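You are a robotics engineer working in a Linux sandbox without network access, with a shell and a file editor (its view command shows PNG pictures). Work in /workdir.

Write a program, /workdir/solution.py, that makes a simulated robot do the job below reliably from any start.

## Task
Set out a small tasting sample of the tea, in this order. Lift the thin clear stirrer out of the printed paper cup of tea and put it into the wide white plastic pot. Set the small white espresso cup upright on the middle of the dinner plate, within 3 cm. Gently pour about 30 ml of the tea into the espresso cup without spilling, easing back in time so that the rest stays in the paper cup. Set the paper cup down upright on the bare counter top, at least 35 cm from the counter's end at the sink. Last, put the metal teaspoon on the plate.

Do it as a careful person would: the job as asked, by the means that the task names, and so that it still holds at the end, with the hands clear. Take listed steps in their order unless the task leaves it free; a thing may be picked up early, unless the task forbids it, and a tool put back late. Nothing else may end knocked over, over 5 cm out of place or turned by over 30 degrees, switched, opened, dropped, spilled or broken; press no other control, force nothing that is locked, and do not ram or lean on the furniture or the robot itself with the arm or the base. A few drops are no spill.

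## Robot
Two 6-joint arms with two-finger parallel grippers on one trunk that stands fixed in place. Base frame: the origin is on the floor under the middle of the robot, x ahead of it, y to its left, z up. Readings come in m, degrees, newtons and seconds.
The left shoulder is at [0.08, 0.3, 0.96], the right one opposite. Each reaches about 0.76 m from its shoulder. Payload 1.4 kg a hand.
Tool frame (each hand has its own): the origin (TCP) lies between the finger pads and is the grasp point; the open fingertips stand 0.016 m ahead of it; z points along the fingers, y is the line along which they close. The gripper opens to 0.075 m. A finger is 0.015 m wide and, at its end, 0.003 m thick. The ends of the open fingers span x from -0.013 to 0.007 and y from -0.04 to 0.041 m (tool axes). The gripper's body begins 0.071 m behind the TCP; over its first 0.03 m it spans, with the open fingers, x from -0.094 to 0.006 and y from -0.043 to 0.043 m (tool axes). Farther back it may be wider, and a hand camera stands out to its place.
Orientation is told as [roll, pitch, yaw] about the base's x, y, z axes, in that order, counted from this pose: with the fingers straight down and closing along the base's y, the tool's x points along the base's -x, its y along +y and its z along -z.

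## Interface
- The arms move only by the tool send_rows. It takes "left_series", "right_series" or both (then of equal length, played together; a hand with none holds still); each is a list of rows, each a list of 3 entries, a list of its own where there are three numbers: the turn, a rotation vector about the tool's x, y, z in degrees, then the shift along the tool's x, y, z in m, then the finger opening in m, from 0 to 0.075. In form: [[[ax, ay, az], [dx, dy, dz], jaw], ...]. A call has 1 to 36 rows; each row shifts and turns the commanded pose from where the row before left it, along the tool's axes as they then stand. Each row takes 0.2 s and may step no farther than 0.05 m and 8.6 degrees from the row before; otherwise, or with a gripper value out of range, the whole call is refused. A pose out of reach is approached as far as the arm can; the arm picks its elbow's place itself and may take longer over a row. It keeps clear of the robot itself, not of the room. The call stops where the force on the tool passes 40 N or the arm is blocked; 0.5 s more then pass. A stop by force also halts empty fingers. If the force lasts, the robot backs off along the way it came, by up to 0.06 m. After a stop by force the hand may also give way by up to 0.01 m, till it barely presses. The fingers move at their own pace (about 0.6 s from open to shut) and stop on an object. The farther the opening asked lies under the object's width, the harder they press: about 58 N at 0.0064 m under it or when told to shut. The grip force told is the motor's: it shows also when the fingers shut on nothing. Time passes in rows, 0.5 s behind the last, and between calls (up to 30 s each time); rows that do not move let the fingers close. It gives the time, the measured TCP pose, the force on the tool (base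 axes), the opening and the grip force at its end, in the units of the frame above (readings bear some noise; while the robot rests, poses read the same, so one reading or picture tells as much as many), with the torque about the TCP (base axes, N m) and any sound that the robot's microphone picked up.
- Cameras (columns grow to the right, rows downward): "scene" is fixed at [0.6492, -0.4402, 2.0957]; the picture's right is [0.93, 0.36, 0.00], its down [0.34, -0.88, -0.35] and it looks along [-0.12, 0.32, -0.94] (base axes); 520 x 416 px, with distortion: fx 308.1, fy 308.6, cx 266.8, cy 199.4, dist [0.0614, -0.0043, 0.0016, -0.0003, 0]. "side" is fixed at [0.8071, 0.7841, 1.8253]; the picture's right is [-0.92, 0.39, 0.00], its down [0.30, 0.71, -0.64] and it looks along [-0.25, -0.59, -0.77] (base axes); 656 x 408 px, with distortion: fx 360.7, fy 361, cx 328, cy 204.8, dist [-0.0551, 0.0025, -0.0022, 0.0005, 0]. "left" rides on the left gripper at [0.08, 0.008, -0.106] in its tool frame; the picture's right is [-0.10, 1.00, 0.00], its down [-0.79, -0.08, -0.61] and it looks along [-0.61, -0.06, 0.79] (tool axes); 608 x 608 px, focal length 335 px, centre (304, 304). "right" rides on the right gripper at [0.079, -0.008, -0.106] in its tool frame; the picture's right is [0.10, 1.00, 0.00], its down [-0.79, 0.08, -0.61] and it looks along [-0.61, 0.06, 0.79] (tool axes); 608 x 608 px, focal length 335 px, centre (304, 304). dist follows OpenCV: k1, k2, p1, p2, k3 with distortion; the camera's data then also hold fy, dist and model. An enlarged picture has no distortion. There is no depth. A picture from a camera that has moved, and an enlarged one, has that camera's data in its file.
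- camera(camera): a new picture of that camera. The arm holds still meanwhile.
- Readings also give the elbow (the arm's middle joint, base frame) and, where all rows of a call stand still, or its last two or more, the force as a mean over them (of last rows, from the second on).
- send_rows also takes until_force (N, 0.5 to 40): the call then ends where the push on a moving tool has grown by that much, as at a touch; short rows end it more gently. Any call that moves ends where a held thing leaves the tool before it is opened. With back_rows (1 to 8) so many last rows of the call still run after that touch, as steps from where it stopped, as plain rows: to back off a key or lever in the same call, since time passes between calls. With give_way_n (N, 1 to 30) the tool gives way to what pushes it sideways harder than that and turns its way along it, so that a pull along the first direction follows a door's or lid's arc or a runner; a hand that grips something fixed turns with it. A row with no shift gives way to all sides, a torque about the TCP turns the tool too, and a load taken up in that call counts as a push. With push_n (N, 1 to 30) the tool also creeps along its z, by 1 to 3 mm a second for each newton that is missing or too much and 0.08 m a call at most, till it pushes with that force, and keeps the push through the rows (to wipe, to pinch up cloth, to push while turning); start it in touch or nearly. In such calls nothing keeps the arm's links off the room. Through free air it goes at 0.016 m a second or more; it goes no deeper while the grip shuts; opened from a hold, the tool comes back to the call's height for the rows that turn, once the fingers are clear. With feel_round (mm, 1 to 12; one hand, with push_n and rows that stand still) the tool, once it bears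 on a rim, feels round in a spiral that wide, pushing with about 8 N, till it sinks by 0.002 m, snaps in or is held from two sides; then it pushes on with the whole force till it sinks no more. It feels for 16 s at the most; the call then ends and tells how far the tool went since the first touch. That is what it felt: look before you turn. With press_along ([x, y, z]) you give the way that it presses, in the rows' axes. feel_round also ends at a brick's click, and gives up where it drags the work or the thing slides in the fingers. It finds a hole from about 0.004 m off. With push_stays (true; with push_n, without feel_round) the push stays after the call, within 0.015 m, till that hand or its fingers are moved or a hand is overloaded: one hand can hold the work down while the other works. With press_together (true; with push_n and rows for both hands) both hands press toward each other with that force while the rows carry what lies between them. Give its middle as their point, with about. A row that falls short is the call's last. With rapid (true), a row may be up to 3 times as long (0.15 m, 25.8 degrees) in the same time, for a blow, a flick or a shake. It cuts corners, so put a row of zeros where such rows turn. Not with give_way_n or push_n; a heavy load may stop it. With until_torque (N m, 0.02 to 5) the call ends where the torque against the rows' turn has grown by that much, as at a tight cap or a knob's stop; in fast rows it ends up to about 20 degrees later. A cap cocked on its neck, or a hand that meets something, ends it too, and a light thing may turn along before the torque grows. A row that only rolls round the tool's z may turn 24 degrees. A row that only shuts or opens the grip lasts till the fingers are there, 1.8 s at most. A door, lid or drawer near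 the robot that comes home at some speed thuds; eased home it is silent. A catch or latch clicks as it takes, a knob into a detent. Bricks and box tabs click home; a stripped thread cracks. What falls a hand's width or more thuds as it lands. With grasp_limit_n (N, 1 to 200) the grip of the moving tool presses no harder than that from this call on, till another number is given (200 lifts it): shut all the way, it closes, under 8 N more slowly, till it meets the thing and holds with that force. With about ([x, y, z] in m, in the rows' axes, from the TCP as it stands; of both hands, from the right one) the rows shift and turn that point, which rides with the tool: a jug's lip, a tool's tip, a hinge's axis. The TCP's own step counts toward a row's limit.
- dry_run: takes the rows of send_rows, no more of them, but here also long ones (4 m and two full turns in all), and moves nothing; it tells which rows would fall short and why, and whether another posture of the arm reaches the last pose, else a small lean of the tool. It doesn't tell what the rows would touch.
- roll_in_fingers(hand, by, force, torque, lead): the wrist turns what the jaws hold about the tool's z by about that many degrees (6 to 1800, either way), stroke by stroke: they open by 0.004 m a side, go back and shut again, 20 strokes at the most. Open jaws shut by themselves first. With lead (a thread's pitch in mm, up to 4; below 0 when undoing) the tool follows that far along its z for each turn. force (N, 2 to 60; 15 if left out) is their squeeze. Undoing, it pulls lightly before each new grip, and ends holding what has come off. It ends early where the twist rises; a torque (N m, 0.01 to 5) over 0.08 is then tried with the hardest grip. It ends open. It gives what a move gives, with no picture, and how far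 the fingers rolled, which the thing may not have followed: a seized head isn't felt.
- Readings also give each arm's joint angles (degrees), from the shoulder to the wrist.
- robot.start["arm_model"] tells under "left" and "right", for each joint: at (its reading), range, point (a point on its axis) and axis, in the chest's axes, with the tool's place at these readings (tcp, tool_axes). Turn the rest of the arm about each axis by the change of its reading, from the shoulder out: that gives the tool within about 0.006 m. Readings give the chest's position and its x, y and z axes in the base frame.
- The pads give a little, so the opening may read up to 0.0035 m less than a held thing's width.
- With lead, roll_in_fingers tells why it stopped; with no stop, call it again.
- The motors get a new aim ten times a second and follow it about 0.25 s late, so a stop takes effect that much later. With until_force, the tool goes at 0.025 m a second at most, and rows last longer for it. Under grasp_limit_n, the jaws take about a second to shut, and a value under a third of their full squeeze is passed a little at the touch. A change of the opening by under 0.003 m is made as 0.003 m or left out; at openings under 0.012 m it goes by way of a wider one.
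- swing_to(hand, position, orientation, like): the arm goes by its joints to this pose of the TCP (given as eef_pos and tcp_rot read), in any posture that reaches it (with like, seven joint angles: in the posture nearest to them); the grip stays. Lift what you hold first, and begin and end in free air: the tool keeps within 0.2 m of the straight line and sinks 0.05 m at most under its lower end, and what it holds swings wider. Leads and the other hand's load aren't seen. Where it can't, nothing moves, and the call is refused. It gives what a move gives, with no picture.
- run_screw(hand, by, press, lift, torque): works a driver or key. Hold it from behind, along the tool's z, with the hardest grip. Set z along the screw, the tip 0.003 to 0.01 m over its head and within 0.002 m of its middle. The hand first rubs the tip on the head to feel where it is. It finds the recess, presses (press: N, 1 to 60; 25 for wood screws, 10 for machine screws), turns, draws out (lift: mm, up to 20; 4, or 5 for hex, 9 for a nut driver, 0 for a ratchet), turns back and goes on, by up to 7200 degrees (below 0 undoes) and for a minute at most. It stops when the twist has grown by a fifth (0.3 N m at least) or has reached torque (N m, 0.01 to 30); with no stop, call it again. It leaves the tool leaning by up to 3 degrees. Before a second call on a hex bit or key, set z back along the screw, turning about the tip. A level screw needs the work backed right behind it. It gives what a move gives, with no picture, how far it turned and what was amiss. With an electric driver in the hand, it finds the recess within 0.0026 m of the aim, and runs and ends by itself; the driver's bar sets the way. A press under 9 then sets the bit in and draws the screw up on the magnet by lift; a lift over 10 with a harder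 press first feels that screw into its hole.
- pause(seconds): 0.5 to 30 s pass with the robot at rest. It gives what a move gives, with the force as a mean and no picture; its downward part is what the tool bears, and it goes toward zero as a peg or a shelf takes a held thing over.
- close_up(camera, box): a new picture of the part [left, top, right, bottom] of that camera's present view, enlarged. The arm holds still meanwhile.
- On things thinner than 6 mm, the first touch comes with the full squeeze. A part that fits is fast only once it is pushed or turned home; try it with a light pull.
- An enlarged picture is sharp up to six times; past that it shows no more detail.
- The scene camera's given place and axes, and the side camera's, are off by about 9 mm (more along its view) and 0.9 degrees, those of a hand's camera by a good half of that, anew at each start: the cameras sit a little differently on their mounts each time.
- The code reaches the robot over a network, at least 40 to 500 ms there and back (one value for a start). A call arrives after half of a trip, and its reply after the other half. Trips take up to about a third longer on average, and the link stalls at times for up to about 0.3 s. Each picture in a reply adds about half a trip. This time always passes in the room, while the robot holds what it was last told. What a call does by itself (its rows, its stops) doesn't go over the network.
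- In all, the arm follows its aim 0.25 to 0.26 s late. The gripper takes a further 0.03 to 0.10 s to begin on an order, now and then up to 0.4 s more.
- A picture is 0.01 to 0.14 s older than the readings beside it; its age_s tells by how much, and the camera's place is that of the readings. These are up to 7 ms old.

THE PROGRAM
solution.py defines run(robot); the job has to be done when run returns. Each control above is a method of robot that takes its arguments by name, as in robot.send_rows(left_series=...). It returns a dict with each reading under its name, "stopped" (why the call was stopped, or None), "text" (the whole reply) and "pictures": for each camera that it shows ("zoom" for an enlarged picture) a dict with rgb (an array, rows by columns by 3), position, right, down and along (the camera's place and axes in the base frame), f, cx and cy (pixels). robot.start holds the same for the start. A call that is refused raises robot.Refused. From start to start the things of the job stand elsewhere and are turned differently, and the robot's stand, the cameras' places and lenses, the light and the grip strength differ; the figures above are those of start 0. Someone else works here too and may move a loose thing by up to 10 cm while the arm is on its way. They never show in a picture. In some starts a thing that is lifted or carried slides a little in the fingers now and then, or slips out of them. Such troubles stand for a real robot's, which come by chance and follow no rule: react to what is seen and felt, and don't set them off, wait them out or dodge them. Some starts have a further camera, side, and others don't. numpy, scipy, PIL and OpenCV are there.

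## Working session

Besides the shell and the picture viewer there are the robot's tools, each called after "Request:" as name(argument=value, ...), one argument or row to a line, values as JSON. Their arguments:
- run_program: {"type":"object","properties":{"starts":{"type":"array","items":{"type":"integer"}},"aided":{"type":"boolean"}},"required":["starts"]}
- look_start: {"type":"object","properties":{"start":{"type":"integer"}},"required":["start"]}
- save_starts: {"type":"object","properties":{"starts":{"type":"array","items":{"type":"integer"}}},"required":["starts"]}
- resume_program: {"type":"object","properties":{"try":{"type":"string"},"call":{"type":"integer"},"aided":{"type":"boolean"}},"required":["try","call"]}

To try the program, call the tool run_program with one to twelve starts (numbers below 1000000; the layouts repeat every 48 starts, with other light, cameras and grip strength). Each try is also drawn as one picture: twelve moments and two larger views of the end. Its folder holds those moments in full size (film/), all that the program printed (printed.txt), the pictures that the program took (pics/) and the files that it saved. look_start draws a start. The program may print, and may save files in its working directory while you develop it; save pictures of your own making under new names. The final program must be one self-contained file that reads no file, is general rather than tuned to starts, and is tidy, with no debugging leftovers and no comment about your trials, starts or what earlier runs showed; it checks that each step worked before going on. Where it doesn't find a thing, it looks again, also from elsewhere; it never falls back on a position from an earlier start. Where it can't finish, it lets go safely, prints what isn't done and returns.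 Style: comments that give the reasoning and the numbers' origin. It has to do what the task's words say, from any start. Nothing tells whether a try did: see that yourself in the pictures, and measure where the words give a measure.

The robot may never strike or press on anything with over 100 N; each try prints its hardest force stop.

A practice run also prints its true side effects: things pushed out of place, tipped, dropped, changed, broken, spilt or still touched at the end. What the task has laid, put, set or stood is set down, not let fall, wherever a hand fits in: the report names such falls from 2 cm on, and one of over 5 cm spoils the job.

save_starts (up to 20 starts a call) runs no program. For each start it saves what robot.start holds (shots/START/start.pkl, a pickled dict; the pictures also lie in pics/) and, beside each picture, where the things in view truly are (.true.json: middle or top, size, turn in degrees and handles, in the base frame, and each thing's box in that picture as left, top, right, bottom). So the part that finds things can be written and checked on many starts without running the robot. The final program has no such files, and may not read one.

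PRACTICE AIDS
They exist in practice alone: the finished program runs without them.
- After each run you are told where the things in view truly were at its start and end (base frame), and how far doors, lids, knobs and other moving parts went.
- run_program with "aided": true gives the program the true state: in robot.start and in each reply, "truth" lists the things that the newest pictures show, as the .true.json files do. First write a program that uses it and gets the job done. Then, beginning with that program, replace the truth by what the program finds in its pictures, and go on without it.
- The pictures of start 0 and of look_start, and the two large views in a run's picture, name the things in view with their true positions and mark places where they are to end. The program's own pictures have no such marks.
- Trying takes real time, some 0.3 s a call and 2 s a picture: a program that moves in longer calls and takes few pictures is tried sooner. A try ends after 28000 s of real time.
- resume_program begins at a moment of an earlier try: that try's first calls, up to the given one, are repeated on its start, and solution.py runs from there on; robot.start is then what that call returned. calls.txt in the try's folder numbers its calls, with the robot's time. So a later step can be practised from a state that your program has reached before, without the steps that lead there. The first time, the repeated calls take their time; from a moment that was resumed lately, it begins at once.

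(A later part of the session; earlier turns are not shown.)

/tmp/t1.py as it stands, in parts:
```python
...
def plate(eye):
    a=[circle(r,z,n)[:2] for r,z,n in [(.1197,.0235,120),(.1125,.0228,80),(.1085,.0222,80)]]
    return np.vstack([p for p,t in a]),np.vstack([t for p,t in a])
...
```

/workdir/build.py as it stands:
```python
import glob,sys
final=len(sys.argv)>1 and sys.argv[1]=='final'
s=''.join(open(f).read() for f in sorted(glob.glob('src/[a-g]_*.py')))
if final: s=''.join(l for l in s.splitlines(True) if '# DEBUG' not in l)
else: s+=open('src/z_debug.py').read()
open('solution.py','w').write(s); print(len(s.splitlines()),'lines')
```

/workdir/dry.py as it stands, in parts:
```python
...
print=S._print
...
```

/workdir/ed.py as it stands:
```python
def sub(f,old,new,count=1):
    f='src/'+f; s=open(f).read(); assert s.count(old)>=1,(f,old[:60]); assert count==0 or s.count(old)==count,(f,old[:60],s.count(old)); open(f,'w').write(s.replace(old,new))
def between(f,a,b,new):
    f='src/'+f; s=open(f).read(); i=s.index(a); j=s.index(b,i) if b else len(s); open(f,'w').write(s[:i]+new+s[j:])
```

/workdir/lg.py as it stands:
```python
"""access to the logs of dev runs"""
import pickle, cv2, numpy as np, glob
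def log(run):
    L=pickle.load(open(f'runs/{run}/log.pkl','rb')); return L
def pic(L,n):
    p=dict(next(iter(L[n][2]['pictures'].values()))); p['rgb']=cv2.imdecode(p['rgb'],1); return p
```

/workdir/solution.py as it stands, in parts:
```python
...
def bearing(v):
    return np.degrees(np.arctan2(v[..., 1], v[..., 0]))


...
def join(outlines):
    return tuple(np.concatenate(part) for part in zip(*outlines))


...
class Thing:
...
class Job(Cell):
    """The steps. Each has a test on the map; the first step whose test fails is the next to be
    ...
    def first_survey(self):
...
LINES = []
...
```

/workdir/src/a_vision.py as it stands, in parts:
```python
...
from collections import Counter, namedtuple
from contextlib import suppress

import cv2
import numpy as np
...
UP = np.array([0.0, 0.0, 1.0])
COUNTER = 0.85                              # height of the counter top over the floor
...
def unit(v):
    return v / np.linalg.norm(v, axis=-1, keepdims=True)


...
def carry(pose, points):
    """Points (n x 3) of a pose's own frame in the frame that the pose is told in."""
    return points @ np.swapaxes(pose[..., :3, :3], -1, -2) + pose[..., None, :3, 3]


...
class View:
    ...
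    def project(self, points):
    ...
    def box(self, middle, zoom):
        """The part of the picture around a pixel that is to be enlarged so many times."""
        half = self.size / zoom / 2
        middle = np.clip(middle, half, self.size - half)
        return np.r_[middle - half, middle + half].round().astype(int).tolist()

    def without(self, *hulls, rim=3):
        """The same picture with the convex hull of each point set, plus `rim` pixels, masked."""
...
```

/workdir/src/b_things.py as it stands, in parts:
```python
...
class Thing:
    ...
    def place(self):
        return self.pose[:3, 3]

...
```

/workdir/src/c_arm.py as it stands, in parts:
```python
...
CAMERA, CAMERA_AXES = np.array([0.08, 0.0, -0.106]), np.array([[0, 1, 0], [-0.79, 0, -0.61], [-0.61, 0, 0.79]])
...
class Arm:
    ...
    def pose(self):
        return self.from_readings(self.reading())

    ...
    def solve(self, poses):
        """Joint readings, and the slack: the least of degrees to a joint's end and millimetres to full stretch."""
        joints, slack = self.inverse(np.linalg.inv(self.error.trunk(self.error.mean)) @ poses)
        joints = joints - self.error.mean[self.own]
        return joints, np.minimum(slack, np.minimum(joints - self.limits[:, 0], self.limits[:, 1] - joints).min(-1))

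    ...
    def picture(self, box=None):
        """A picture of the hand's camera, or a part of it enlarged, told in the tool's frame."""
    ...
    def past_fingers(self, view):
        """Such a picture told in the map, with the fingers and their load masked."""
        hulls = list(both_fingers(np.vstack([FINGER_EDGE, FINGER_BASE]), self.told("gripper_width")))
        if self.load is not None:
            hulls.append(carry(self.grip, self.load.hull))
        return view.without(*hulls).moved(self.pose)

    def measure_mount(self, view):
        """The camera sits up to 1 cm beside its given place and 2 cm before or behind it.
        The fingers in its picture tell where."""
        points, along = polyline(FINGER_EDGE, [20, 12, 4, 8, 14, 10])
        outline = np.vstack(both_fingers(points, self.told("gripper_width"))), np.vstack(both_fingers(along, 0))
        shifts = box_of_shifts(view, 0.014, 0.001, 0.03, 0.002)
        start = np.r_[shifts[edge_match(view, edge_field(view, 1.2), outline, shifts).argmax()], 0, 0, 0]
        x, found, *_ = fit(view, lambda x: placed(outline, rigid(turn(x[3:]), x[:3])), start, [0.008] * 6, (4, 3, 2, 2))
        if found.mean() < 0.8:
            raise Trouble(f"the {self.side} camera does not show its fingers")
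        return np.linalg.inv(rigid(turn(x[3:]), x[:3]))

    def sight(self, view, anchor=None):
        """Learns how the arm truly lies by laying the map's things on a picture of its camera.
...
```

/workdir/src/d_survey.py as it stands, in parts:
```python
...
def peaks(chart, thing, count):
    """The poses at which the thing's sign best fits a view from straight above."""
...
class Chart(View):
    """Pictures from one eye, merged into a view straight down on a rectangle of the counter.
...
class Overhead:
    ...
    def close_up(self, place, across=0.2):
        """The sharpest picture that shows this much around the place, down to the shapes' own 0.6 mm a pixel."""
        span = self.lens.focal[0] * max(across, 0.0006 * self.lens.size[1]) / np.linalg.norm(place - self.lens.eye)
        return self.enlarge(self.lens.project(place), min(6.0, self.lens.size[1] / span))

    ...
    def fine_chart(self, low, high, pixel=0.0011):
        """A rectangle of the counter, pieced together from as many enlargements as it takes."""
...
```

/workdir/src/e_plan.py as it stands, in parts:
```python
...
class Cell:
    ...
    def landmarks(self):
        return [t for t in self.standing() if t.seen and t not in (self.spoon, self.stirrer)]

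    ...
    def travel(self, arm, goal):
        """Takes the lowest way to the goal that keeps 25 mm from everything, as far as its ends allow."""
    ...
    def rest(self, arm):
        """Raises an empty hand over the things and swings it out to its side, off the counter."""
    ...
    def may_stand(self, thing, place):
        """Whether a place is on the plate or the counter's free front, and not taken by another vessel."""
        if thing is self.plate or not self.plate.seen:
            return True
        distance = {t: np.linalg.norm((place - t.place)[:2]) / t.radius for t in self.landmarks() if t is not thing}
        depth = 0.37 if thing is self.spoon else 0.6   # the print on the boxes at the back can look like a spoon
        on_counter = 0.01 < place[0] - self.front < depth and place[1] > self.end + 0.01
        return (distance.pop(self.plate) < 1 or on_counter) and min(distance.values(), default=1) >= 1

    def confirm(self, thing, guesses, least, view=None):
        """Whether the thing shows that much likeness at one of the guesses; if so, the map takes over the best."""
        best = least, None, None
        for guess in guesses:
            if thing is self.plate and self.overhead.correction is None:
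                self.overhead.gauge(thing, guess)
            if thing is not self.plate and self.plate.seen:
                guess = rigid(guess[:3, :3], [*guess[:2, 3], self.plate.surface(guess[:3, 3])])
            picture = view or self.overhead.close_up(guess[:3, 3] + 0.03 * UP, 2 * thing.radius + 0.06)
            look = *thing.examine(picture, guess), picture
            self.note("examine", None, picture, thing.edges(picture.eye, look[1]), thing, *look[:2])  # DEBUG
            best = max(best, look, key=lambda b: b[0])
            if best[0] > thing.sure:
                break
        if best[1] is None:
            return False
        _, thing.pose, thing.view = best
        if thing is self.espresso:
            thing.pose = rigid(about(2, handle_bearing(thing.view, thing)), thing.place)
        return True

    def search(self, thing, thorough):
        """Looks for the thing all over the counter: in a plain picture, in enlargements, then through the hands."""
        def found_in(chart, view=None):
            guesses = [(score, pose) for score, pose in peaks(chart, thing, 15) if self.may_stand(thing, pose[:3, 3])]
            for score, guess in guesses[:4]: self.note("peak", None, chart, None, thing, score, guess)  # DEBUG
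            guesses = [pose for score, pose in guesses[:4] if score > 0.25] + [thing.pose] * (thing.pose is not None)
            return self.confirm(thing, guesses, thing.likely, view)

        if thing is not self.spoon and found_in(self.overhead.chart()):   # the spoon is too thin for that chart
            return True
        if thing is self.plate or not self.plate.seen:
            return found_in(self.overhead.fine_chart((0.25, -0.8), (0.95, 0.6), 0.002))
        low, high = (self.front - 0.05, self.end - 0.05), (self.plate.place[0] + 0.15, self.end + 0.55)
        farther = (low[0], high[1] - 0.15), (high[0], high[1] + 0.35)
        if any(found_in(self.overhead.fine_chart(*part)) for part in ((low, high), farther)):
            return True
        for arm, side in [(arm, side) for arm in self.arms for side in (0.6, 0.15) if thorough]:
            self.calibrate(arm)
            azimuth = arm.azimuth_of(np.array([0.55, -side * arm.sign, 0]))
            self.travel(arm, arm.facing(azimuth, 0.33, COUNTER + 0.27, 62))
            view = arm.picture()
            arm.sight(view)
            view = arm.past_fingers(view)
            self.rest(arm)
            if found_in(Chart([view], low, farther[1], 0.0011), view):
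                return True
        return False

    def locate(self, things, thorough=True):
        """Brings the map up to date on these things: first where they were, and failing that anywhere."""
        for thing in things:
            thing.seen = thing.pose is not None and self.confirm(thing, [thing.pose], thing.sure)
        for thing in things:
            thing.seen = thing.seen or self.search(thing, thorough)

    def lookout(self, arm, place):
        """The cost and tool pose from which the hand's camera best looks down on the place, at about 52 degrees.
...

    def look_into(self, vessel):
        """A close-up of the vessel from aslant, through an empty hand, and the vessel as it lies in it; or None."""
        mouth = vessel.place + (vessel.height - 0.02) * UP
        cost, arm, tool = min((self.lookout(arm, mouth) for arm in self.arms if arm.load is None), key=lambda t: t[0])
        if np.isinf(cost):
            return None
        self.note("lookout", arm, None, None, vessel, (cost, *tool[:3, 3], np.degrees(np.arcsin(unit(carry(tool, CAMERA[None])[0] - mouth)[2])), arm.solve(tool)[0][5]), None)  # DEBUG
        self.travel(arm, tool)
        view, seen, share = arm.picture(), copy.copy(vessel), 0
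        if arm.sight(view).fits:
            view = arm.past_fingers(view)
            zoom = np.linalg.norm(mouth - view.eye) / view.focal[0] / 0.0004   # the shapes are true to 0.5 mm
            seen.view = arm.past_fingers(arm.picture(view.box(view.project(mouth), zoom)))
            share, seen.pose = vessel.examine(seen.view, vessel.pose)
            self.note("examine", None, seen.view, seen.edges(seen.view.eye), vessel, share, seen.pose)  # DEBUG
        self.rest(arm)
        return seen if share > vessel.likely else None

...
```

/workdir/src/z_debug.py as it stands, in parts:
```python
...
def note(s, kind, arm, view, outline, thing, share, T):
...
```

View /workdir/pics/m.jpg

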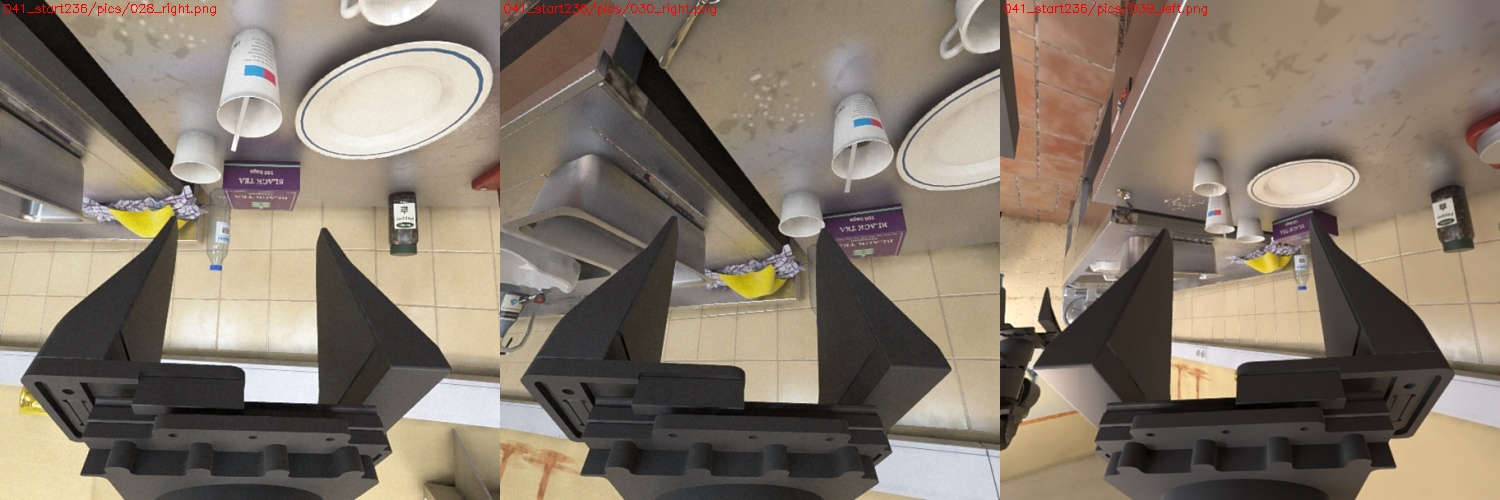

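```bash
cd /workdir && grep -n "def box" -A10 src/a_vision.py && grep -n "^import\|^from" src/a_vision.py && python - <<'E'
from ed import *
sub('c_arm.py','''    def measure_mount(self, view):''','''    def close_up(self, view, place, across=0.2):
        """Such a picture anew, enlarged to this much around the place, down to 0.4 mm a pixel."""
        span = view.focal[0] * max(across, 0.0004 * view.size[1]) / np.linalg.norm(place - view.eye)
        return self.past_fingers(self.picture(view.box(view.project(place), max(1, view.size[1] / span))))

    def measure_mount(self, view):''')
sub('e_plan.py','''    def confirm(self, thing, guesses, least, view=None):''','''    def confirm(self, thing, guesses, least, close_up):''')
sub('e_plan.py','''            picture = view or self.overhead.close_up(guess''','''            picture = close_up(guess''')
sub('e_plan.py','''self.confirm(thing, [thing.pose], thing.sure)''','''self.confirm(thing, [thing.pose], thing.sure, self.overhead.close_up)''')
between('e_plan.py','''    def search(self, thing, thorough):''','''    def locate(self''','''    def found_in(self, chart, thing, least, close_up):
        """Whether one of the chart's four likeliest places for the thing, or its last, stands up to a close look."""
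        guesses = [(score, pose) for score, pose in peaks(chart, thing, 15) if self.may_stand(thing, pose[:3, 3])]
        for score, guess in guesses[:4]: self.note("peak", None, chart, None, thing, score, guess)  # DEBUG
        guesses = [pose for score, pose in guesses[:4] if score > 0.25] + [thing.pose] * (thing.pose is not None)
        return self.confirm(thing, guesses, least, close_up)

    def search(self, thing):
        """Looks for the thing all over the counter with the scene camera: in a plain picture, then in enlargements."""
        def found_in(chart):
            return self.found_in(chart, thing, thing.likely, self.overhead.close_up)

        if thing is not self.spoon and found_in(self.overhead.chart()):   # the spoon is too thin for that chart
            return True
        if thing is self.plate or not self.plate.seen:
            return found_in(self.overhead.fine_chart((0.25, -0.8), (0.95, 0.6), 0.002))
        low, high = (self.front - 0.05, self.end - 0.05), (self.plate.place[0] + 0.15, self.end + 0.55)
        farther = (low[0], high[1] - 0.15), (high[0], high[1] + 0.35)
        return any(found_in(self.overhead.fine_chart(*part)) for part in ((low, high), farther))

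    def search_by_hand(self, thing):
        """Looks for it through the hands, patch by patch. From aslant more can mimic it, so the find has to be sure."""
        for along, depth in [(along, depth) for along in (0.13, 0.38, 0.63) for depth in (0.13, 0.38)]:
            middle = np.array([self.front + depth, self.end + along, COUNTER])
            arm = self.peer_at(middle)
            if arm is None:
                continue
            view = arm.picture()
            arm.sight(view)
            view = arm.past_fingers(view)
            known = [carry(t.pose, t.hull) for t in self.landmarks() if isinstance(t, Vessel)]
            chart = Chart([view.without(*known)], middle - 0.25, middle + 0.25, 0.0011)
            found = arm.calibrated and self.found_in(chart, thing, thing.sure, partial(arm.close_up, view))
            self.rest(arm)
            if found:
                return True
        return False

''')
sub('e_plan.py','''            thing.seen = thing.seen or self.search(thing, thorough)
''','''            thing.seen = thing.seen or self.search(thing)
        for thing in things:
            thing.seen = thing.seen or thorough and self.plate.seen and self.search_by_hand(thing)
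''')
between('e_plan.py','''    def look_into(self, vessel):''','''            share, seen.pose = vessel.examine''','''    def peer_at(self, place):
        """Brings the best placed empty hand to its lookout on the place; returns that arm, or None."""
        cost, arm, tool = min((self.lookout(arm, place) for arm in self.arms if arm.load is None), key=lambda t: t[0])
        if np.isinf(cost):
            return None
        self.note("lookout", arm, None, None, None, (cost, *tool[:3, 3], np.degrees(np.arcsin(unit(carry(tool, CAMERA[None])[0] - place)[2])), arm.solve(tool)[0][5]), None)  # DEBUG
        self.travel(arm, tool)
        return arm

    def look_into(self, vessel):
        """A close-up of the vessel from aslant, through an empty hand, and the vessel as it lies in it; or None."""
        mouth = vessel.place + (vessel.height - 0.02) * UP
        arm = self.peer_at(mouth)
        if arm is None:
            return None
        view, seen, share = arm.picture(), copy.copy(vessel), 0
        if arm.sight(view).fits:
            seen.view = arm.close_up(arm.past_fingers(view), mouth)
''')
sub('a_vision.py','from contextlib import suppress\n','from contextlib import suppress\nfrom functools import partial\n')
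E
cat ed.py; grep -n "def note" -A22 src/z_debug.py | cut -c1-170; grep -n "def look_into" -A16 src/e_plan.py | cut -c1-130
```

```text
145:    def box(self, middle, zoom):
146-        """The part of the picture around a pixel that is to be enlarged so many times."""
147-        half = self.size / zoom / 2
148-        middle = np.clip(middle, half, self.size - half)
149-        return np.r_[middle - half, middle + half].round().astype(int).tolist()
150-
151-    def without(self, *hulls, rim=3):
152-        """The same picture with the convex hull of each point set, plus `rim` pixels, masked."""
153-        other = copy.copy(self)
154-        other.clear = self.clear.copy()
155-        for points in hulls:
--
304:def box_of_shifts(view, across, step, depth=0.0, depth_step=1.0):
305-    """Shifts on a grid in the camera's axes."""
306-    side = np.arange(-round(across / step), round(across / step) + 1) * step
307-    deep = np.arange(-round(depth / depth_step), round(depth / depth_step) + 1) * depth_step
308-    return np.stack(combinations(side, side, deep), 1) @ view.axes
13:import copy
14:from collections import Counter, namedtuple
15:from contextlib import suppress
17:import cv2
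18:import numpy as np
19:from scipy.spatial.transform import Rotation
def sub(f,old,new,count=1):
    f='src/'+f; s=open(f).read(); assert s.count(old)>=1,(f,old[:60]); assert count==0 or s.count(old)==count,(f,old[:60],s.count(old)); open(f,'w').write(s.replace(old,new))
def between(f,a,b,new):
    f='src/'+f; s=open(f).read(); i=s.index(a); j=s.index(b,i) if b else len(s); open(f,'w').write(s[:i]+new+s[j:])
23:def note(s, kind, arm, view, outline, thing, share, T):
24-    n = len(LOG) - 1
25-    if view is not None and outline is not None:
26-        im = view.rgb[:, :, ::-1].astype(np.uint8).copy(); im[view.clear < .5] //= 2
27-        for u in view.project(outline[0]): cv2.circle(im, (int(u[0] * 16), int(u[1] * 16)), 12, (0, 255, 0), -1, cv2.LINE_AA, 4)
28-        cv2.imwrite('dbg_%03d_%s_%s.jpg' % (n, kind, thing.name.split()[0]), im)
29-    if kind == 'film':
30-        v = view.moved(arm.pose); out('  %d film' % n, *np.r_[v.eye, v.axes.ravel(), s.espresso.place, tilt_of(arm.pose @ arm.grip)].round(4))
31-    elif kind == 'sight':
32-        out('  %d sight' % n, thing.name, 'ok' if share[0] else 'FAIL', {t.name.split()[0]: round(float(v), 2) for t, v in share[1].items()}, 'z %.1f' % np.linalg.norm
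33-    elif kind == 'grip': out('  %d grip' % n, thing.name, round(share, 2), (T[:3, 3] * 1000).round(1), np.degrees(rotvec_of(T[:3, :3])).round(1))
34-    elif kind in ('examine', 'peak'):
35-        out('  %d' % n, kind, thing.name, round(float(share), 2), T[:3, 3].round(4), bearing(T[:3, 0]).round())
36-        if kind == 'peak' and thing.name == 'teaspoon': cv2.imwrite('chart_%03d.png' % n, view.rgb[:, :, ::-1].astype(np.uint8))
37-    elif kind == 'stirrer': out('  %d stirrer in' % n, thing.name, round(float(share), 2), 'lean', bearing(T[:3, 2]).round(), tilt_of(T).round())
38-    elif kind == 'plan':
39-        if T is not None: out('  plan', thing.name, arm.side, round(share, 2), 'az', bearing(T[:3, 2]).round(), 'pitch', (tilt_of(T) - 90).round())
40-    elif kind == 'map': dump(s, 'state_%03d.pkl' % len(LOG)); out('  map tea', s.tea and round(s.tea, 1), 'sample', round(s.sample, 1), 'handle', s.espresso.pose is no
41-    else: out('  %d ' % n + kind, np.round(share, 4 if kind == 'level' else 2))
42-def dump(s, name):
43-    keep = s.robot, s.steps, s.readings
44-    s.robot = s.steps = None; s.readings = {k: v for k, v in s.readings.items() if k != 'pictures'}
45-    labs = [(t.view, t.view.lab, t.view.clear) for t in (s.plate, s.pot, s.cup, s.espresso, s.spoon) if t.view is not None]
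292:    def look_into(self, vessel):
293-        """A close-up of the vessel from aslant, through an empty hand, and the vessel as it lies in it; or None."""
294-        mouth = vessel.place + (vessel.height - 0.02) * UP
295-        arm = self.peer_at(mouth)
296-        if arm is None:
297-            return None
298-        view, seen, share = arm.picture(), copy.copy(vessel), 0
299-        if arm.sight(view).fits:
300-            seen.view = arm.close_up(arm.past_fingers(view), mouth)
301-            share, seen.pose = vessel.examine(seen.view, vessel.pose)
302-            self.note("examine", None, seen.view, seen.edges(seen.view.eye), vessel, share, seen.pose)  # DEBUG
303-        self.rest(arm)
304-        return seen if share > vessel.likely else None
305-
306-    def calibrate(self, arm):
307-        """The arm's first look: from high up, at all the things. Its readings may be 6 degrees off, the map 3 cm."""
308-        if arm.calibrated:
```

```bash
cd /workdir && cat > src/y_hide.py <<'E'

def _run(robot):
    job = Job(robot); job.first_survey()
    for t in (job.spoon, job.espresso, job.cup, job.pot):
        keep = t.pose; n = len(LINES)
        t.pose, t.seen = None, False
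        ok = job.search_by_hand(t)
        ex = [l.split('[')[0].split()[-1] for l in LINES[n:] if ' examine ' in l]
        print(t.name, ok, (1000 * (t.place - keep[:3, 3])).round() if ok else '', round(bearing(t.pose[:3, 0]) - bearing(keep[:3, 0])) if ok else '', ' '.join(ex))
        t.pose, t.seen = keep, True
E
python build.py && python dry.py 0 | head -3 | cut -c1-100 && cat src/y_hide.py >> solution.py && python -c "import solution" && echo ok
```

```text
2069 lines
1 t=1.8 r 5 [ 0.1844 -0.6218  0.97  ] [-0.807, 0.113, -0.2] F [0.0, 0.3, 0.3] w 0.075 0.1 
2 t=5.0 r 12 [ 0.1716 -0.6107  1.08  ] [-0.479, -25.0, -70.0] F [0.0, 0.3, 0.3] w 0.075 0.1 
3 t=6.8 l 5 [0.3878 0.2991 0.97  ] [-0.4, -0.3, -0.25] F [0.8, 0.4, -0.2] w 0.075 0.1 
ok
```

Request:
run_program(
  starts=[240,244],
)

```text
start 240: the program ran to its end; ended at 109 s after 77 calls; force stops 0; side effects: none; picture: runs/042_start240/film.png
truly, at the start (base frame, m): deli pot middle [0.686, -0.525, 0.881], turned 169.0 degrees; espresso cup middle [0.432, -0.27, 0.878], turned 137.0 degrees; dinner plate middle [0.72, -0.246, 0.862], turned -102.0 degrees; paper cup middle [0.55, -0.498, 0.894], turned -90.0 degrees; cooled counter top top [0.71, 0.55, 0.85], turned -90.0 degrees; teaspoon middle [0.363, -0.652, 0.857], turned -30.0 degrees; ham pack middle [0.43, 0.15, 0.855], turned -90.0 degrees; cooled counter defrost button middle [0.322, -0.541, 0.678], slid to -0.0 (shut 0.0, open 0.004); mince portion middle [0.66, 0.27, 0.889], turned 56.0 degrees; cooled counter standby button middle [0.322, -0.541, 0.663], slid to -0.0 (shut 0.0, open 0.004); mince portion middle [0.66, 0.37, 0.889], turned 67.0 degrees; mince portion middle [0.66, 0.47, 0.889], turned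 -174.0 degrees; prep board middle [0.71, 0.37, 0.859], turned -88.0 degrees; mince portion middle [0.76, 0.37, 0.889], turned -101.0 degrees; mince portion middle [0.76, 0.47, 0.889], turned 175.0 degrees
truly, at the end (base frame, m): deli pot middle [0.686, -0.525, 0.881], turned 169.0 degrees; espresso cup middle [0.432, -0.27, 0.878], turned 137.0 degrees; dinner plate middle [0.72, -0.246, 0.862], turned -102.0 degrees; paper cup middle [0.55, -0.498, 0.894], turned -90.0 degrees; cooled counter top top [0.71, 0.55, 0.85], turned -90.0 degrees; teaspoon middle [0.363, -0.652, 0.857], turned -30.0 degrees
truly, parts that move: cooled counter defrost button slides from 0 (shut) to 4 (open) mm: -0 at the start, -0 to -0 on the way, -0 at the end; cooled counter standby button slides from 0 (shut) to 4 (open) mm: -0 at the start, -0 to -0 on the way, -0 at the end; burger press ram slides from 0 (shut) to 97 (open) mm: -0 at the start, -0 to -0 on the way, -0 at the end; burger press lever turns from 0 (shut) to 92 (open) degrees: -0 at the start, -0 to -0 on the way, -0 at the end
teaspoon True [2. 1. 0.] 0 0.63
espresso cup True [0. 1. 0.] 0 0.21 0.14 0.26 0.27 0.27 0.86
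paper cup True [1. 1. 0.] 0 0.71
plastic pot False   0.57 0.3 0.31 0.13 0.15 0.14 0.19 0.22 0.17 0.12 0.12 0.18 0.18

start 244: the program ran to its end; ended at 218 s after 108 calls; force stops 0; side effects: none; picture: runs/042_start244/film.png
truly, at the start (base frame, m): drink stirrer middle [0.659, -0.105, 0.907], turned -92.0 degrees; deli pot middle [0.785, -0.22, 0.881], turned 73.0 degrees; espresso cup middle [0.469, 0.066, 0.878], turned 108.0 degrees; dinner plate middle [0.769, 0.191, 0.862], turned 104.0 degrees; paper cup middle [0.65, -0.098, 0.894], turned -90.0 degrees; teaspoon middle [0.441, -0.24, 0.857], turned 59.0 degrees; cooled counter defrost button middle [0.422, -0.141, 0.678], slid to -0.0 (shut 0.0, open 0.004); cooled counter standby button middle [0.422, -0.141, 0.663], slid to -0.0 (shut 0.0, open 0.004); ham pack middle [0.53, 0.55, 0.855], turned -90.0 degrees; deep steel pan middle [0.692, -0.518, 0.94], turned -1.0 degrees
truly, at the end (base frame, m): drink stirrer middle [0.659, -0.105, 0.907], turned -92.0 degrees; deli pot middle [0.785, -0.22, 0.881], turned 73.0 degrees; espresso cup middle [0.469, 0.066, 0.878], turned 108.0 degrees; dinner plate middle [0.769, 0.191, 0.862], turned 104.0 degrees; paper cup middle [0.65, -0.098, 0.894], turned -90.0 degrees; teaspoon middle [0.441, -0.24, 0.857], turned 59.0 degrees; ham pack middle [0.53, 0.55, 0.855], turned -90.0 degrees
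truly, parts that move: cooled counter defrost button slides from 0 (shut) to 4 (open) mm: -0 at the start, -0 to -0 on the way, -0 at the end; cooled counter standby button slides from 0 (shut) to 4 (open) mm: -0 at the start, -0 to -0 on the way, -0 at the end; burger press ram slides from 0 (shut) to 97 (open) mm: -0 at the start, -0 to -0 on the way, -0 at the end; burger press lever turns from 0 (shut) to 92 (open) degrees: -0 at the start, -0 to -0 on the way, -0 at the end
teaspoon False   0.21 0.35 0.3 0.18 0.31 0.29 0.4 0.49 0.38 0.34 0.37 0.32 0.29 0.3 0.21
espresso cup True [ 1. -1.  0.] 0 0.2 0.27 0.19 0.84
paper cup False   0.2 0.19 0.17 0.18 0.27 0.17 0.24 0.14 0.17 0.18 0.14 0.11
plastic pot True [3. 2. 0.] 0 0.62
```

```bash
cd /workdir && grep -E "lookout|peak|examine|False|True" runs/042_start244/trace.txt | sed -E 's/ +/ /g' | awk '/lookout/{f=1} f' | grep -vE "peak.* 0\.[01][0-9]* \[" | cut -c1-62 | head -48 | tr '\n' ';'; grep -E "examine (tea|paper)" runs/042_start244/trace.txt | head -2; python - <<'E'
import lg,cv2,numpy as np
L=lg.log('042_start244')
ks=[k for k,e in enumerate(L) if e[0]=='camera' and e[1]['camera']!='scene'][2:8]
ims=[]
for k in ks:
    p=list(L[k][2]['pictures'].values())[0]; im=cv2.imdecode(p['rgb'],1)[:380,:,::-1].copy(); cv2.putText(im,str(k),(5,20),0,.7,(0,0,255),2); ims.append(cv2.resize(im,(480,300)))
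cv2.imwrite('pics/m.jpg',np.vstack([np.hstack(ims[:3]),np.hstack(ims[3:])]))
E
```

```text
 24 lookout [ 0.32 0.48 -0.26 1.05 52.18 1.64]; 27 lookout [ 0.6 0.67 -0.19 1.09 50.19 -66.78]; 30 lookout [ 0.35 0.44 0.12 1.05 49. 0.93]; 32 peak teaspoon 0.5 [0.7022 0.2717 0.85 ] -150.0; 32 peak teaspoon 0.46 [0.6893 0.1004 0.85 ] 138.0; 32 peak teaspoon 0.46 [0.6572 0.1946 0.85 ] 90.0; 32 peak teaspoon 0.45 [0.7182 0.0779 0.85 ] 150.0; 33 examine teaspoon 0.21 [0.6893 0.278 0.87 ] -156.0; 34 examine teaspoon 0.35 [0.6735 0.098 0.8702] 146.0; 35 examine teaspoon 0.3 [0.6465 0.18 0.8691] 92.0; 36 examine teaspoon 0.18 [0.7031 0.0749 0.8713] 158.0; 37 lookout [ 0.65 0.65 0.11 1.09 47.5 -65.52]; 39 peak teaspoon 0.39 [0.75 0.0584 0.85 ] -174.0; 39 peak teaspoon 0.35 [0.7157 0.067 0.85 ] 168.0; 39 peak teaspoon 0.28 [0.6953 0.0885 0.85 ] -12.0; 40 examine teaspoon 0.31 [0.764 0.0734 0.8544] 180.0; 41 examine teaspoon 0.29 [0.7166 0.0751 0.8638] 164.0; 42 examine teaspoon 0.4 [0.7109 0.0913 0.8714] -14.0; 43 lookout [ 0.29 0.44 0.32 1.05 50.43 1.62]; 45 peak teaspoon 0.6 [0.5391 0.4589 0.85 ] -6.0; 45 peak teaspoon 0.48 [0.5123 0.445 0.85 ] 174.0; 45 peak teaspoon 0.48 [0.6622 0.2095 0.85 ] 84.0; 45 peak teaspoon 0.47 [0.6825 0.248 0.85 ] -138.0; 46 examine teaspoon 0.49 [0.5388 0.4598 0.85 ] -4.0; 47 examine teaspoon 0.38 [0.5239 0.4471 0.85 ] 176.0; 48 examine teaspoon 0.34 [0.6476 0.2246 0.8687] 86.0; 49 examine teaspoon 0.37 [0.6673 0.2619 0.8689] -146.0; 50 lookout [ 0.52 0.68 0.32 1.09 51.45 -65.19]; 52 peak teaspoon 0.47 [0.7694 0.2862 0.85 ] 174.0; 52 peak teaspoon 0.42 [0.7983 0.2872 0.85 ] 168.0; 52 peak teaspoon 0.4 [0.8262 0.2787 0.85 ] 138.0; 52 peak teaspoon 0.33 [0.7404 0.3076 0.85 ] 0.0; 53 examine teaspoon 0.32 [0.7796 0.2973 0.8701] 166.0; 54 examine teaspoon 0.29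 [0.7857 0.2956 0.8717] 162.0; 55 examine teaspoon 0.3 [0.8128 0.2861 0.8729] 135.0; 56 examine teaspoon 0.21 [0.7551 0.3006 0.85 ] 8.0;teaspoon False 0.21 0.35 0.3 0.18 0.31 0.29 0.4 0.49 0.38 0.34; 57 lookout [ 0.32 0.48 -0.26 1.05 52.18 1.05]; 59 peak espresso cup 0.23 [ 0.5585 -0.2705 0.85 ] 0.0; 59 peak espresso cup 0.21 [ 0.5148 -0.2791 0.85 ] 0.0; 60 lookout [ 0.6 0.67 -0.19 1.09 50.19 67.84]; 62 peak espresso cup 0.34 [ 0.8681 -0.1711 0.85 ] 0.0; 62 peak espresso cup 0.31 [ 0.8907 -0.1371 0.85 ] 0.0; 62 peak espresso cup 0.29 [ 0.8672 -0.1188 0.85 ] 0.0; 62 peak espresso cup 0.23 [ 0.9081 -0.2399 0.85 ] 0.0; 63 examine espresso cup 0.2 [ 0.8592 -0.168 0.85 ] 0.0; 64 examine espresso cup 0.27 [ 0.8937 -0.1374 0.85 ] 0.0; 65 examine espresso cup 0.19 [ 0.866 -0.1058 0.85 ] 0.0;  12 examine paper cup 0.81 [ 0.6374 -0.1076  0.85  ] 0.0
  19 examine teaspoon 0.69 [ 0.4275 -0.2519  0.85  ] 59.0
```

View /workdir/pics/m.jpg

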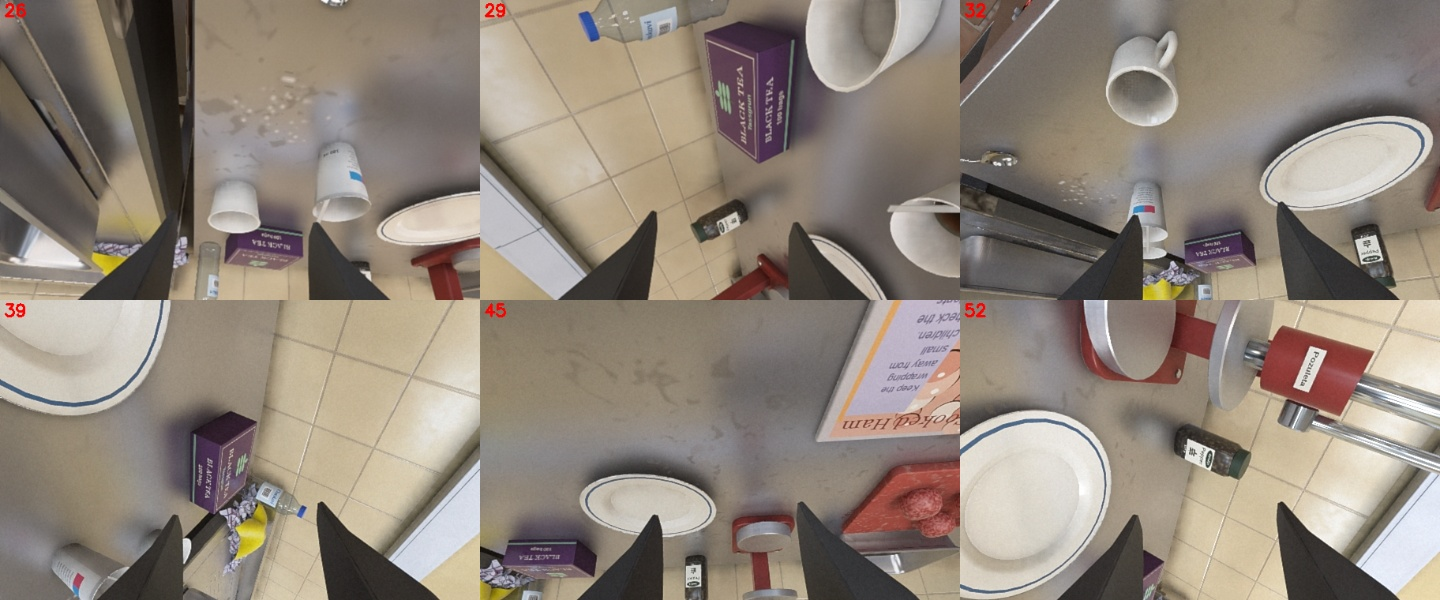

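```bash
cd /workdir && python - <<'E'
from ed import *
sub('e_plan.py','''        """Looks for it through the hands, patch by patch. From aslant more can mimic it, so the find has to be sure."""
        for along, depth in [(along, depth) for along in (0.13, 0.38, 0.63) for depth in (0.13, 0.38)]:
''','''        """Looks for it through the hands, whose lookouts show about 20 cm of the counter each.
        From aslant even the spoon has to show as much likeness as any other thing."""
        for along, depth in [(along, depth) for along in (0.12, 0.3, 0.48, 0.66) for depth in (0.05, 0.19, 0.33)]:
''')
sub('e_plan.py','chart, thing, thing.sure, partial','chart, thing, Thing.likely, partial')
sub('e_plan.py','''        depth = 0.37 if thing is self.spoon else 0.6   # the print on the boxes at the back can look like a spoon
        on_counter = 0.01 < place[0] - self.front < depth and place[1] > self.end + 0.01
''','''        # The print on the boxes at the back and on the packs to the left can look like a spoon.
        depth, length = (0.37, 0.72) if thing is self.spoon else (0.6, np.inf)
        on_counter = 0.01 < place[0] - self.front < depth and 0.01 < place[1] - self.end < length
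''')
E
cat >> src/y_hide.py <<'E'
E
python build.py && cat src/y_hide.py >> solution.py && python -c "import solution" && echo ok
```

```text
2071 lines
ok
```

Request:
run_program(
  starts=[244,247],
)

```text
start 244: the program ran to its end; ended at 357 s after 145 calls; force stops 0; side effects: none; picture: runs/043_start244/film.png
truly, at the start (base frame, m): drink stirrer middle [0.659, -0.105, 0.907], turned -92.0 degrees; deli pot middle [0.785, -0.22, 0.881], turned 73.0 degrees; espresso cup middle [0.469, 0.066, 0.878], turned 108.0 degrees; dinner plate middle [0.769, 0.191, 0.862], turned 104.0 degrees; paper cup middle [0.65, -0.098, 0.894], turned -90.0 degrees; teaspoon middle [0.441, -0.24, 0.857], turned 59.0 degrees; cooled counter defrost button middle [0.422, -0.141, 0.678], slid to -0.0 (shut 0.0, open 0.004); cooled counter standby button middle [0.422, -0.141, 0.663], slid to -0.0 (shut 0.0, open 0.004); ham pack middle [0.53, 0.55, 0.855], turned -90.0 degrees; deep steel pan middle [0.692, -0.518, 0.94], turned -1.0 degrees
truly, at the end (base frame, m): drink stirrer middle [0.659, -0.105, 0.907], turned -92.0 degrees; deli pot middle [0.785, -0.22, 0.881], turned 73.0 degrees; espresso cup middle [0.469, 0.066, 0.878], turned 108.0 degrees; dinner plate middle [0.769, 0.191, 0.862], turned 104.0 degrees; paper cup middle [0.65, -0.098, 0.894], turned -90.0 degrees; teaspoon middle [0.441, -0.24, 0.857], turned 59.0 degrees; ham pack middle [0.53, 0.55, 0.855], turned -90.0 degrees
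truly, parts that move: cooled counter defrost button slides from 0 (shut) to 4 (open) mm: -0 at the start, -0 to -0 on the way, -0 at the end; cooled counter standby button slides from 0 (shut) to 4 (open) mm: -0 at the start, -0 to -0 on the way, -0 at the end; burger press ram slides from 0 (shut) to 97 (open) mm: -0 at the start, -0 to -0 on the way, -0 at the end; burger press lever turns from 0 (shut) to 92 (open) degrees: -0 at the start, -0 to -0 on the way, -0 at the end
teaspoon False   0.35 0.29 0.29 0.28 0.29 0.4 0.33
espresso cup True [ 0. -1.  0.] 0 0.14 0.19 0.76
paper cup True [1. 2. 0.] 0 0.69
plastic pot False   0.18 0.5 0.15 0.29 0.1 0.21 0.21 0.13 0.19 0.33 0.34 0.23 0.34 0.22 0.2 0.21 0.24 0.17 0.22

start 247: the program ran to its end; ended at 269 s after 101 calls; force stops 0; side effects: none; picture: runs/043_start247/film.png
truly, at the start (base frame, m): drink stirrer middle [0.559, -0.405, 0.907], turned -92.0 degrees; deli pot middle [0.637, -0.561, 0.881], turned 175.0 degrees; espresso cup middle [0.429, -0.218, 0.878], turned -169.0 degrees; dinner plate middle [0.637, -0.156, 0.862], turned 0.0 degrees; paper cup middle [0.55, -0.398, 0.894], turned -90.0 degrees; cooled counter top top [0.71, 0.65, 0.85], turned -90.0 degrees; teaspoon middle [0.368, -0.428, 0.857], turned 7.0 degrees; ham pack middle [0.43, 0.25, 0.855], turned -90.0 degrees; mince portion middle [0.66, 0.37, 0.889], turned 56.0 degrees; cooled counter defrost button middle [0.322, -0.441, 0.678], slid to -0.0 (shut 0.0, open 0.004); cooled counter standby button middle [0.322, -0.441, 0.663], slid to -0.0 (shut 0.0, open 0.004); mince portion middle [0.66, 0.47, 0.889], turned 67.0 degrees; prep board middle [0.71, 0.47, 0.859], turned -88.0 degrees; mince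 portion middle [0.66, 0.57, 0.889], turned -174.0 degrees; mince portion middle [0.76, 0.47, 0.889], turned -101.0 degrees; deep steel pan middle [0.592, -0.818, 0.94], turned -1.0 degrees
truly, at the end (base frame, m): drink stirrer middle [0.559, -0.405, 0.907], turned -92.0 degrees; deli pot middle [0.637, -0.561, 0.881], turned 175.0 degrees; espresso cup middle [0.429, -0.218, 0.878], turned -169.0 degrees; dinner plate middle [0.637, -0.156, 0.862], turned 0.0 degrees; paper cup middle [0.55, -0.398, 0.894], turned -90.0 degrees; cooled counter top top [0.71, 0.65, 0.85], turned -90.0 degrees; teaspoon middle [0.368, -0.428, 0.857], turned 7.0 degrees
truly, parts that move: cooled counter defrost button slides from 0 (shut) to 4 (open) mm: -0 at the start, -0 to -0 on the way, -0 at the end; cooled counter standby button slides from 0 (shut) to 4 (open) mm: -0 at the start, -0 to -0 on the way, -0 at the end; burger press ram slides from 0 (shut) to 97 (open) mm: -0 at the start, -0 to -0 on the way, -0 at the end; burger press lever turns from 0 (shut) to 92 (open) degrees: -0 at the start, -0 to -0 on the way, -0 at the end
teaspoon False   0.5 0.24 0.36 0.46 0.38 0.25 0.43 0.27 0.34 0.34 0.26
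espresso cup True [ 1. -0.  0.] 0 0.23 0.22 0.26 0.24 0.74
paper cup True [1. 1. 0.] 0 0.8
plastic pot True [-4.  1.  0.] 0 0.59
```

```bash
cd /workdir && for r in 244 247; do grep -E "examine teaspoon" runs/043_start$r/trace.txt | head -1;  grep -E "lookout|peak tea|examine tea|sight" runs/043_start$r/trace.txt | sed -E 's/ +/ /g' | awk '/lookout/{f=1} f' | cut -c1-70 | head -16 | tr '\n' ';'; echo; done;  python - <<'E'
import lg,cv2,numpy as np
ims=[]
for r in ('043_start244','043_start247'):
  L=lg.log(r); t=open(f'runs/{r}/trace.txt').read()
  import re; n=int(re.search(r'(\d+) lookout',t)[1])
  ks=[k for k,e in enumerate(L) if e[0]=='camera' and e[1]['camera']!='scene' and k>n]
  for k in (ks[0],ks[1],ks[3]):
    p=list(L[k][2]['pictures'].values())[0]; im=cv2.imdecode(p['rgb'],1)[:380,:,::-1].copy(); cv2.putText(im,str(k),(5,20),0,.7,(0,0,255),2); ims.append(cv2.resize(im,(480,300)))
cv2.imwrite('pics/m.jpg',np.vstack([np.hstack(ims[:3]),np.hstack(ims[3:])]))
E
```

```text
  19 examine teaspoon 0.69 [ 0.4275 -0.2519  0.85  ] 59.0
 24 lookout [ 0.3 0.36 -0.15 1.05 52.77 0.89]; 26 sight dinner plate ok {'dinner': 0.68, 'plastic': 0.88, 'paper': 0; 26 peak teaspoon 0.3 [ 0.4338 -0.2507 0.85 ] 60.0; 27 examine teaspoon 0.35 [ 0.4297 -0.2487 0.85 ] 59.0; 28 lookout [ 0.43 0.51 -0.2 1.05 52.2 -64.77]; 30 sight dinner plate ok {'dinner': 0.86, 'plastic': 0.93, 'paper': 0; 30 peak teaspoon 0.22 [ 0.5536 -0.1556 0.85 ] -96.0; 30 peak teaspoon 0.19 [ 0.5911 -0.1802 0.85 ] -132.0; 30 peak teaspoon 0.18 [ 0.5611 -0.1866 0.85 ] -72.0; 30 peak teaspoon 0.18 [ 0.4283 -0.0196 0.85 ] 114.0; 31 lookout [ 0.46 0.67 -0.19 1.05 52.3 -67.15]; 33 sight dinner plate ok {'dinner': 0.93, 'plastic': 0.98, 'paper': 0; 34 lookout [ 0.29 0.37 0.01 1.05 52.07 0.75]; 36 sight dinner plate ok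 {'dinner': 0.99, 'plastic': 0.93, 'paper': 0; 37 lookout [ 0.43 0.49 0.05 1.05 51.44 -63.97]; 39 sight dinner plate ok {'plastic': 0.81, 'paper': 0.86, 'espresso':;
  19 examine teaspoon 0.65 [ 0.3643 -0.439   0.85  ] 8.0
 22 lookout [ 0.4 0.26 -0.52 1.05 51.43 -57.43]; 24 sight dinner plate ok {'plastic': 0.86, 'paper': 0.84, 'espresso':; 24 peak teaspoon 0.45 [ 0.3632 -0.4364 0.85 ] 12.0; 25 examine teaspoon 0.5 [ 0.3646 -0.4395 0.85 ] 8.0; 26 lookout [ 0.31 0.43 -0.5 1.05 54.26 3.41]; 28 sight dinner plate ok {'plastic': 0.89, 'paper': 0.92} z 1.2 chang; 28 peak teaspoon 0.35 [ 0.5175 -0.5975 0.85 ] 168.0; 28 peak teaspoon 0.33 [ 0.4843 -0.5975 0.85 ] 12.0; 29 examine teaspoon 0.24 [ 0.5135 -0.5924 0.85 ] 172.0; 30 lookout [ 0.42 0.54 -0.45 1.05 51.44 -61.52]; 32 sight dinner plate ok {'dinner': 0.97, 'plastic': 0.91, 'paper': 0; 32 peak teaspoon 0.3 [ 0.5758 -0.255 0.85 ] -30.0; 32 peak teaspoon 0.3 [ 0.6058 -0.2679 0.85 ] 162.0; 33 examine teaspoon 0.36 [ 0.562 -0.2702 0.8704] -28.0; 34 lookout [ 0.43 0.34 -0.41 1.05 54.25 -56.47]; 36 sight dinner plate ok {'dinner': 0.83, 'plastic': 0.85, 'paper': 0;
```

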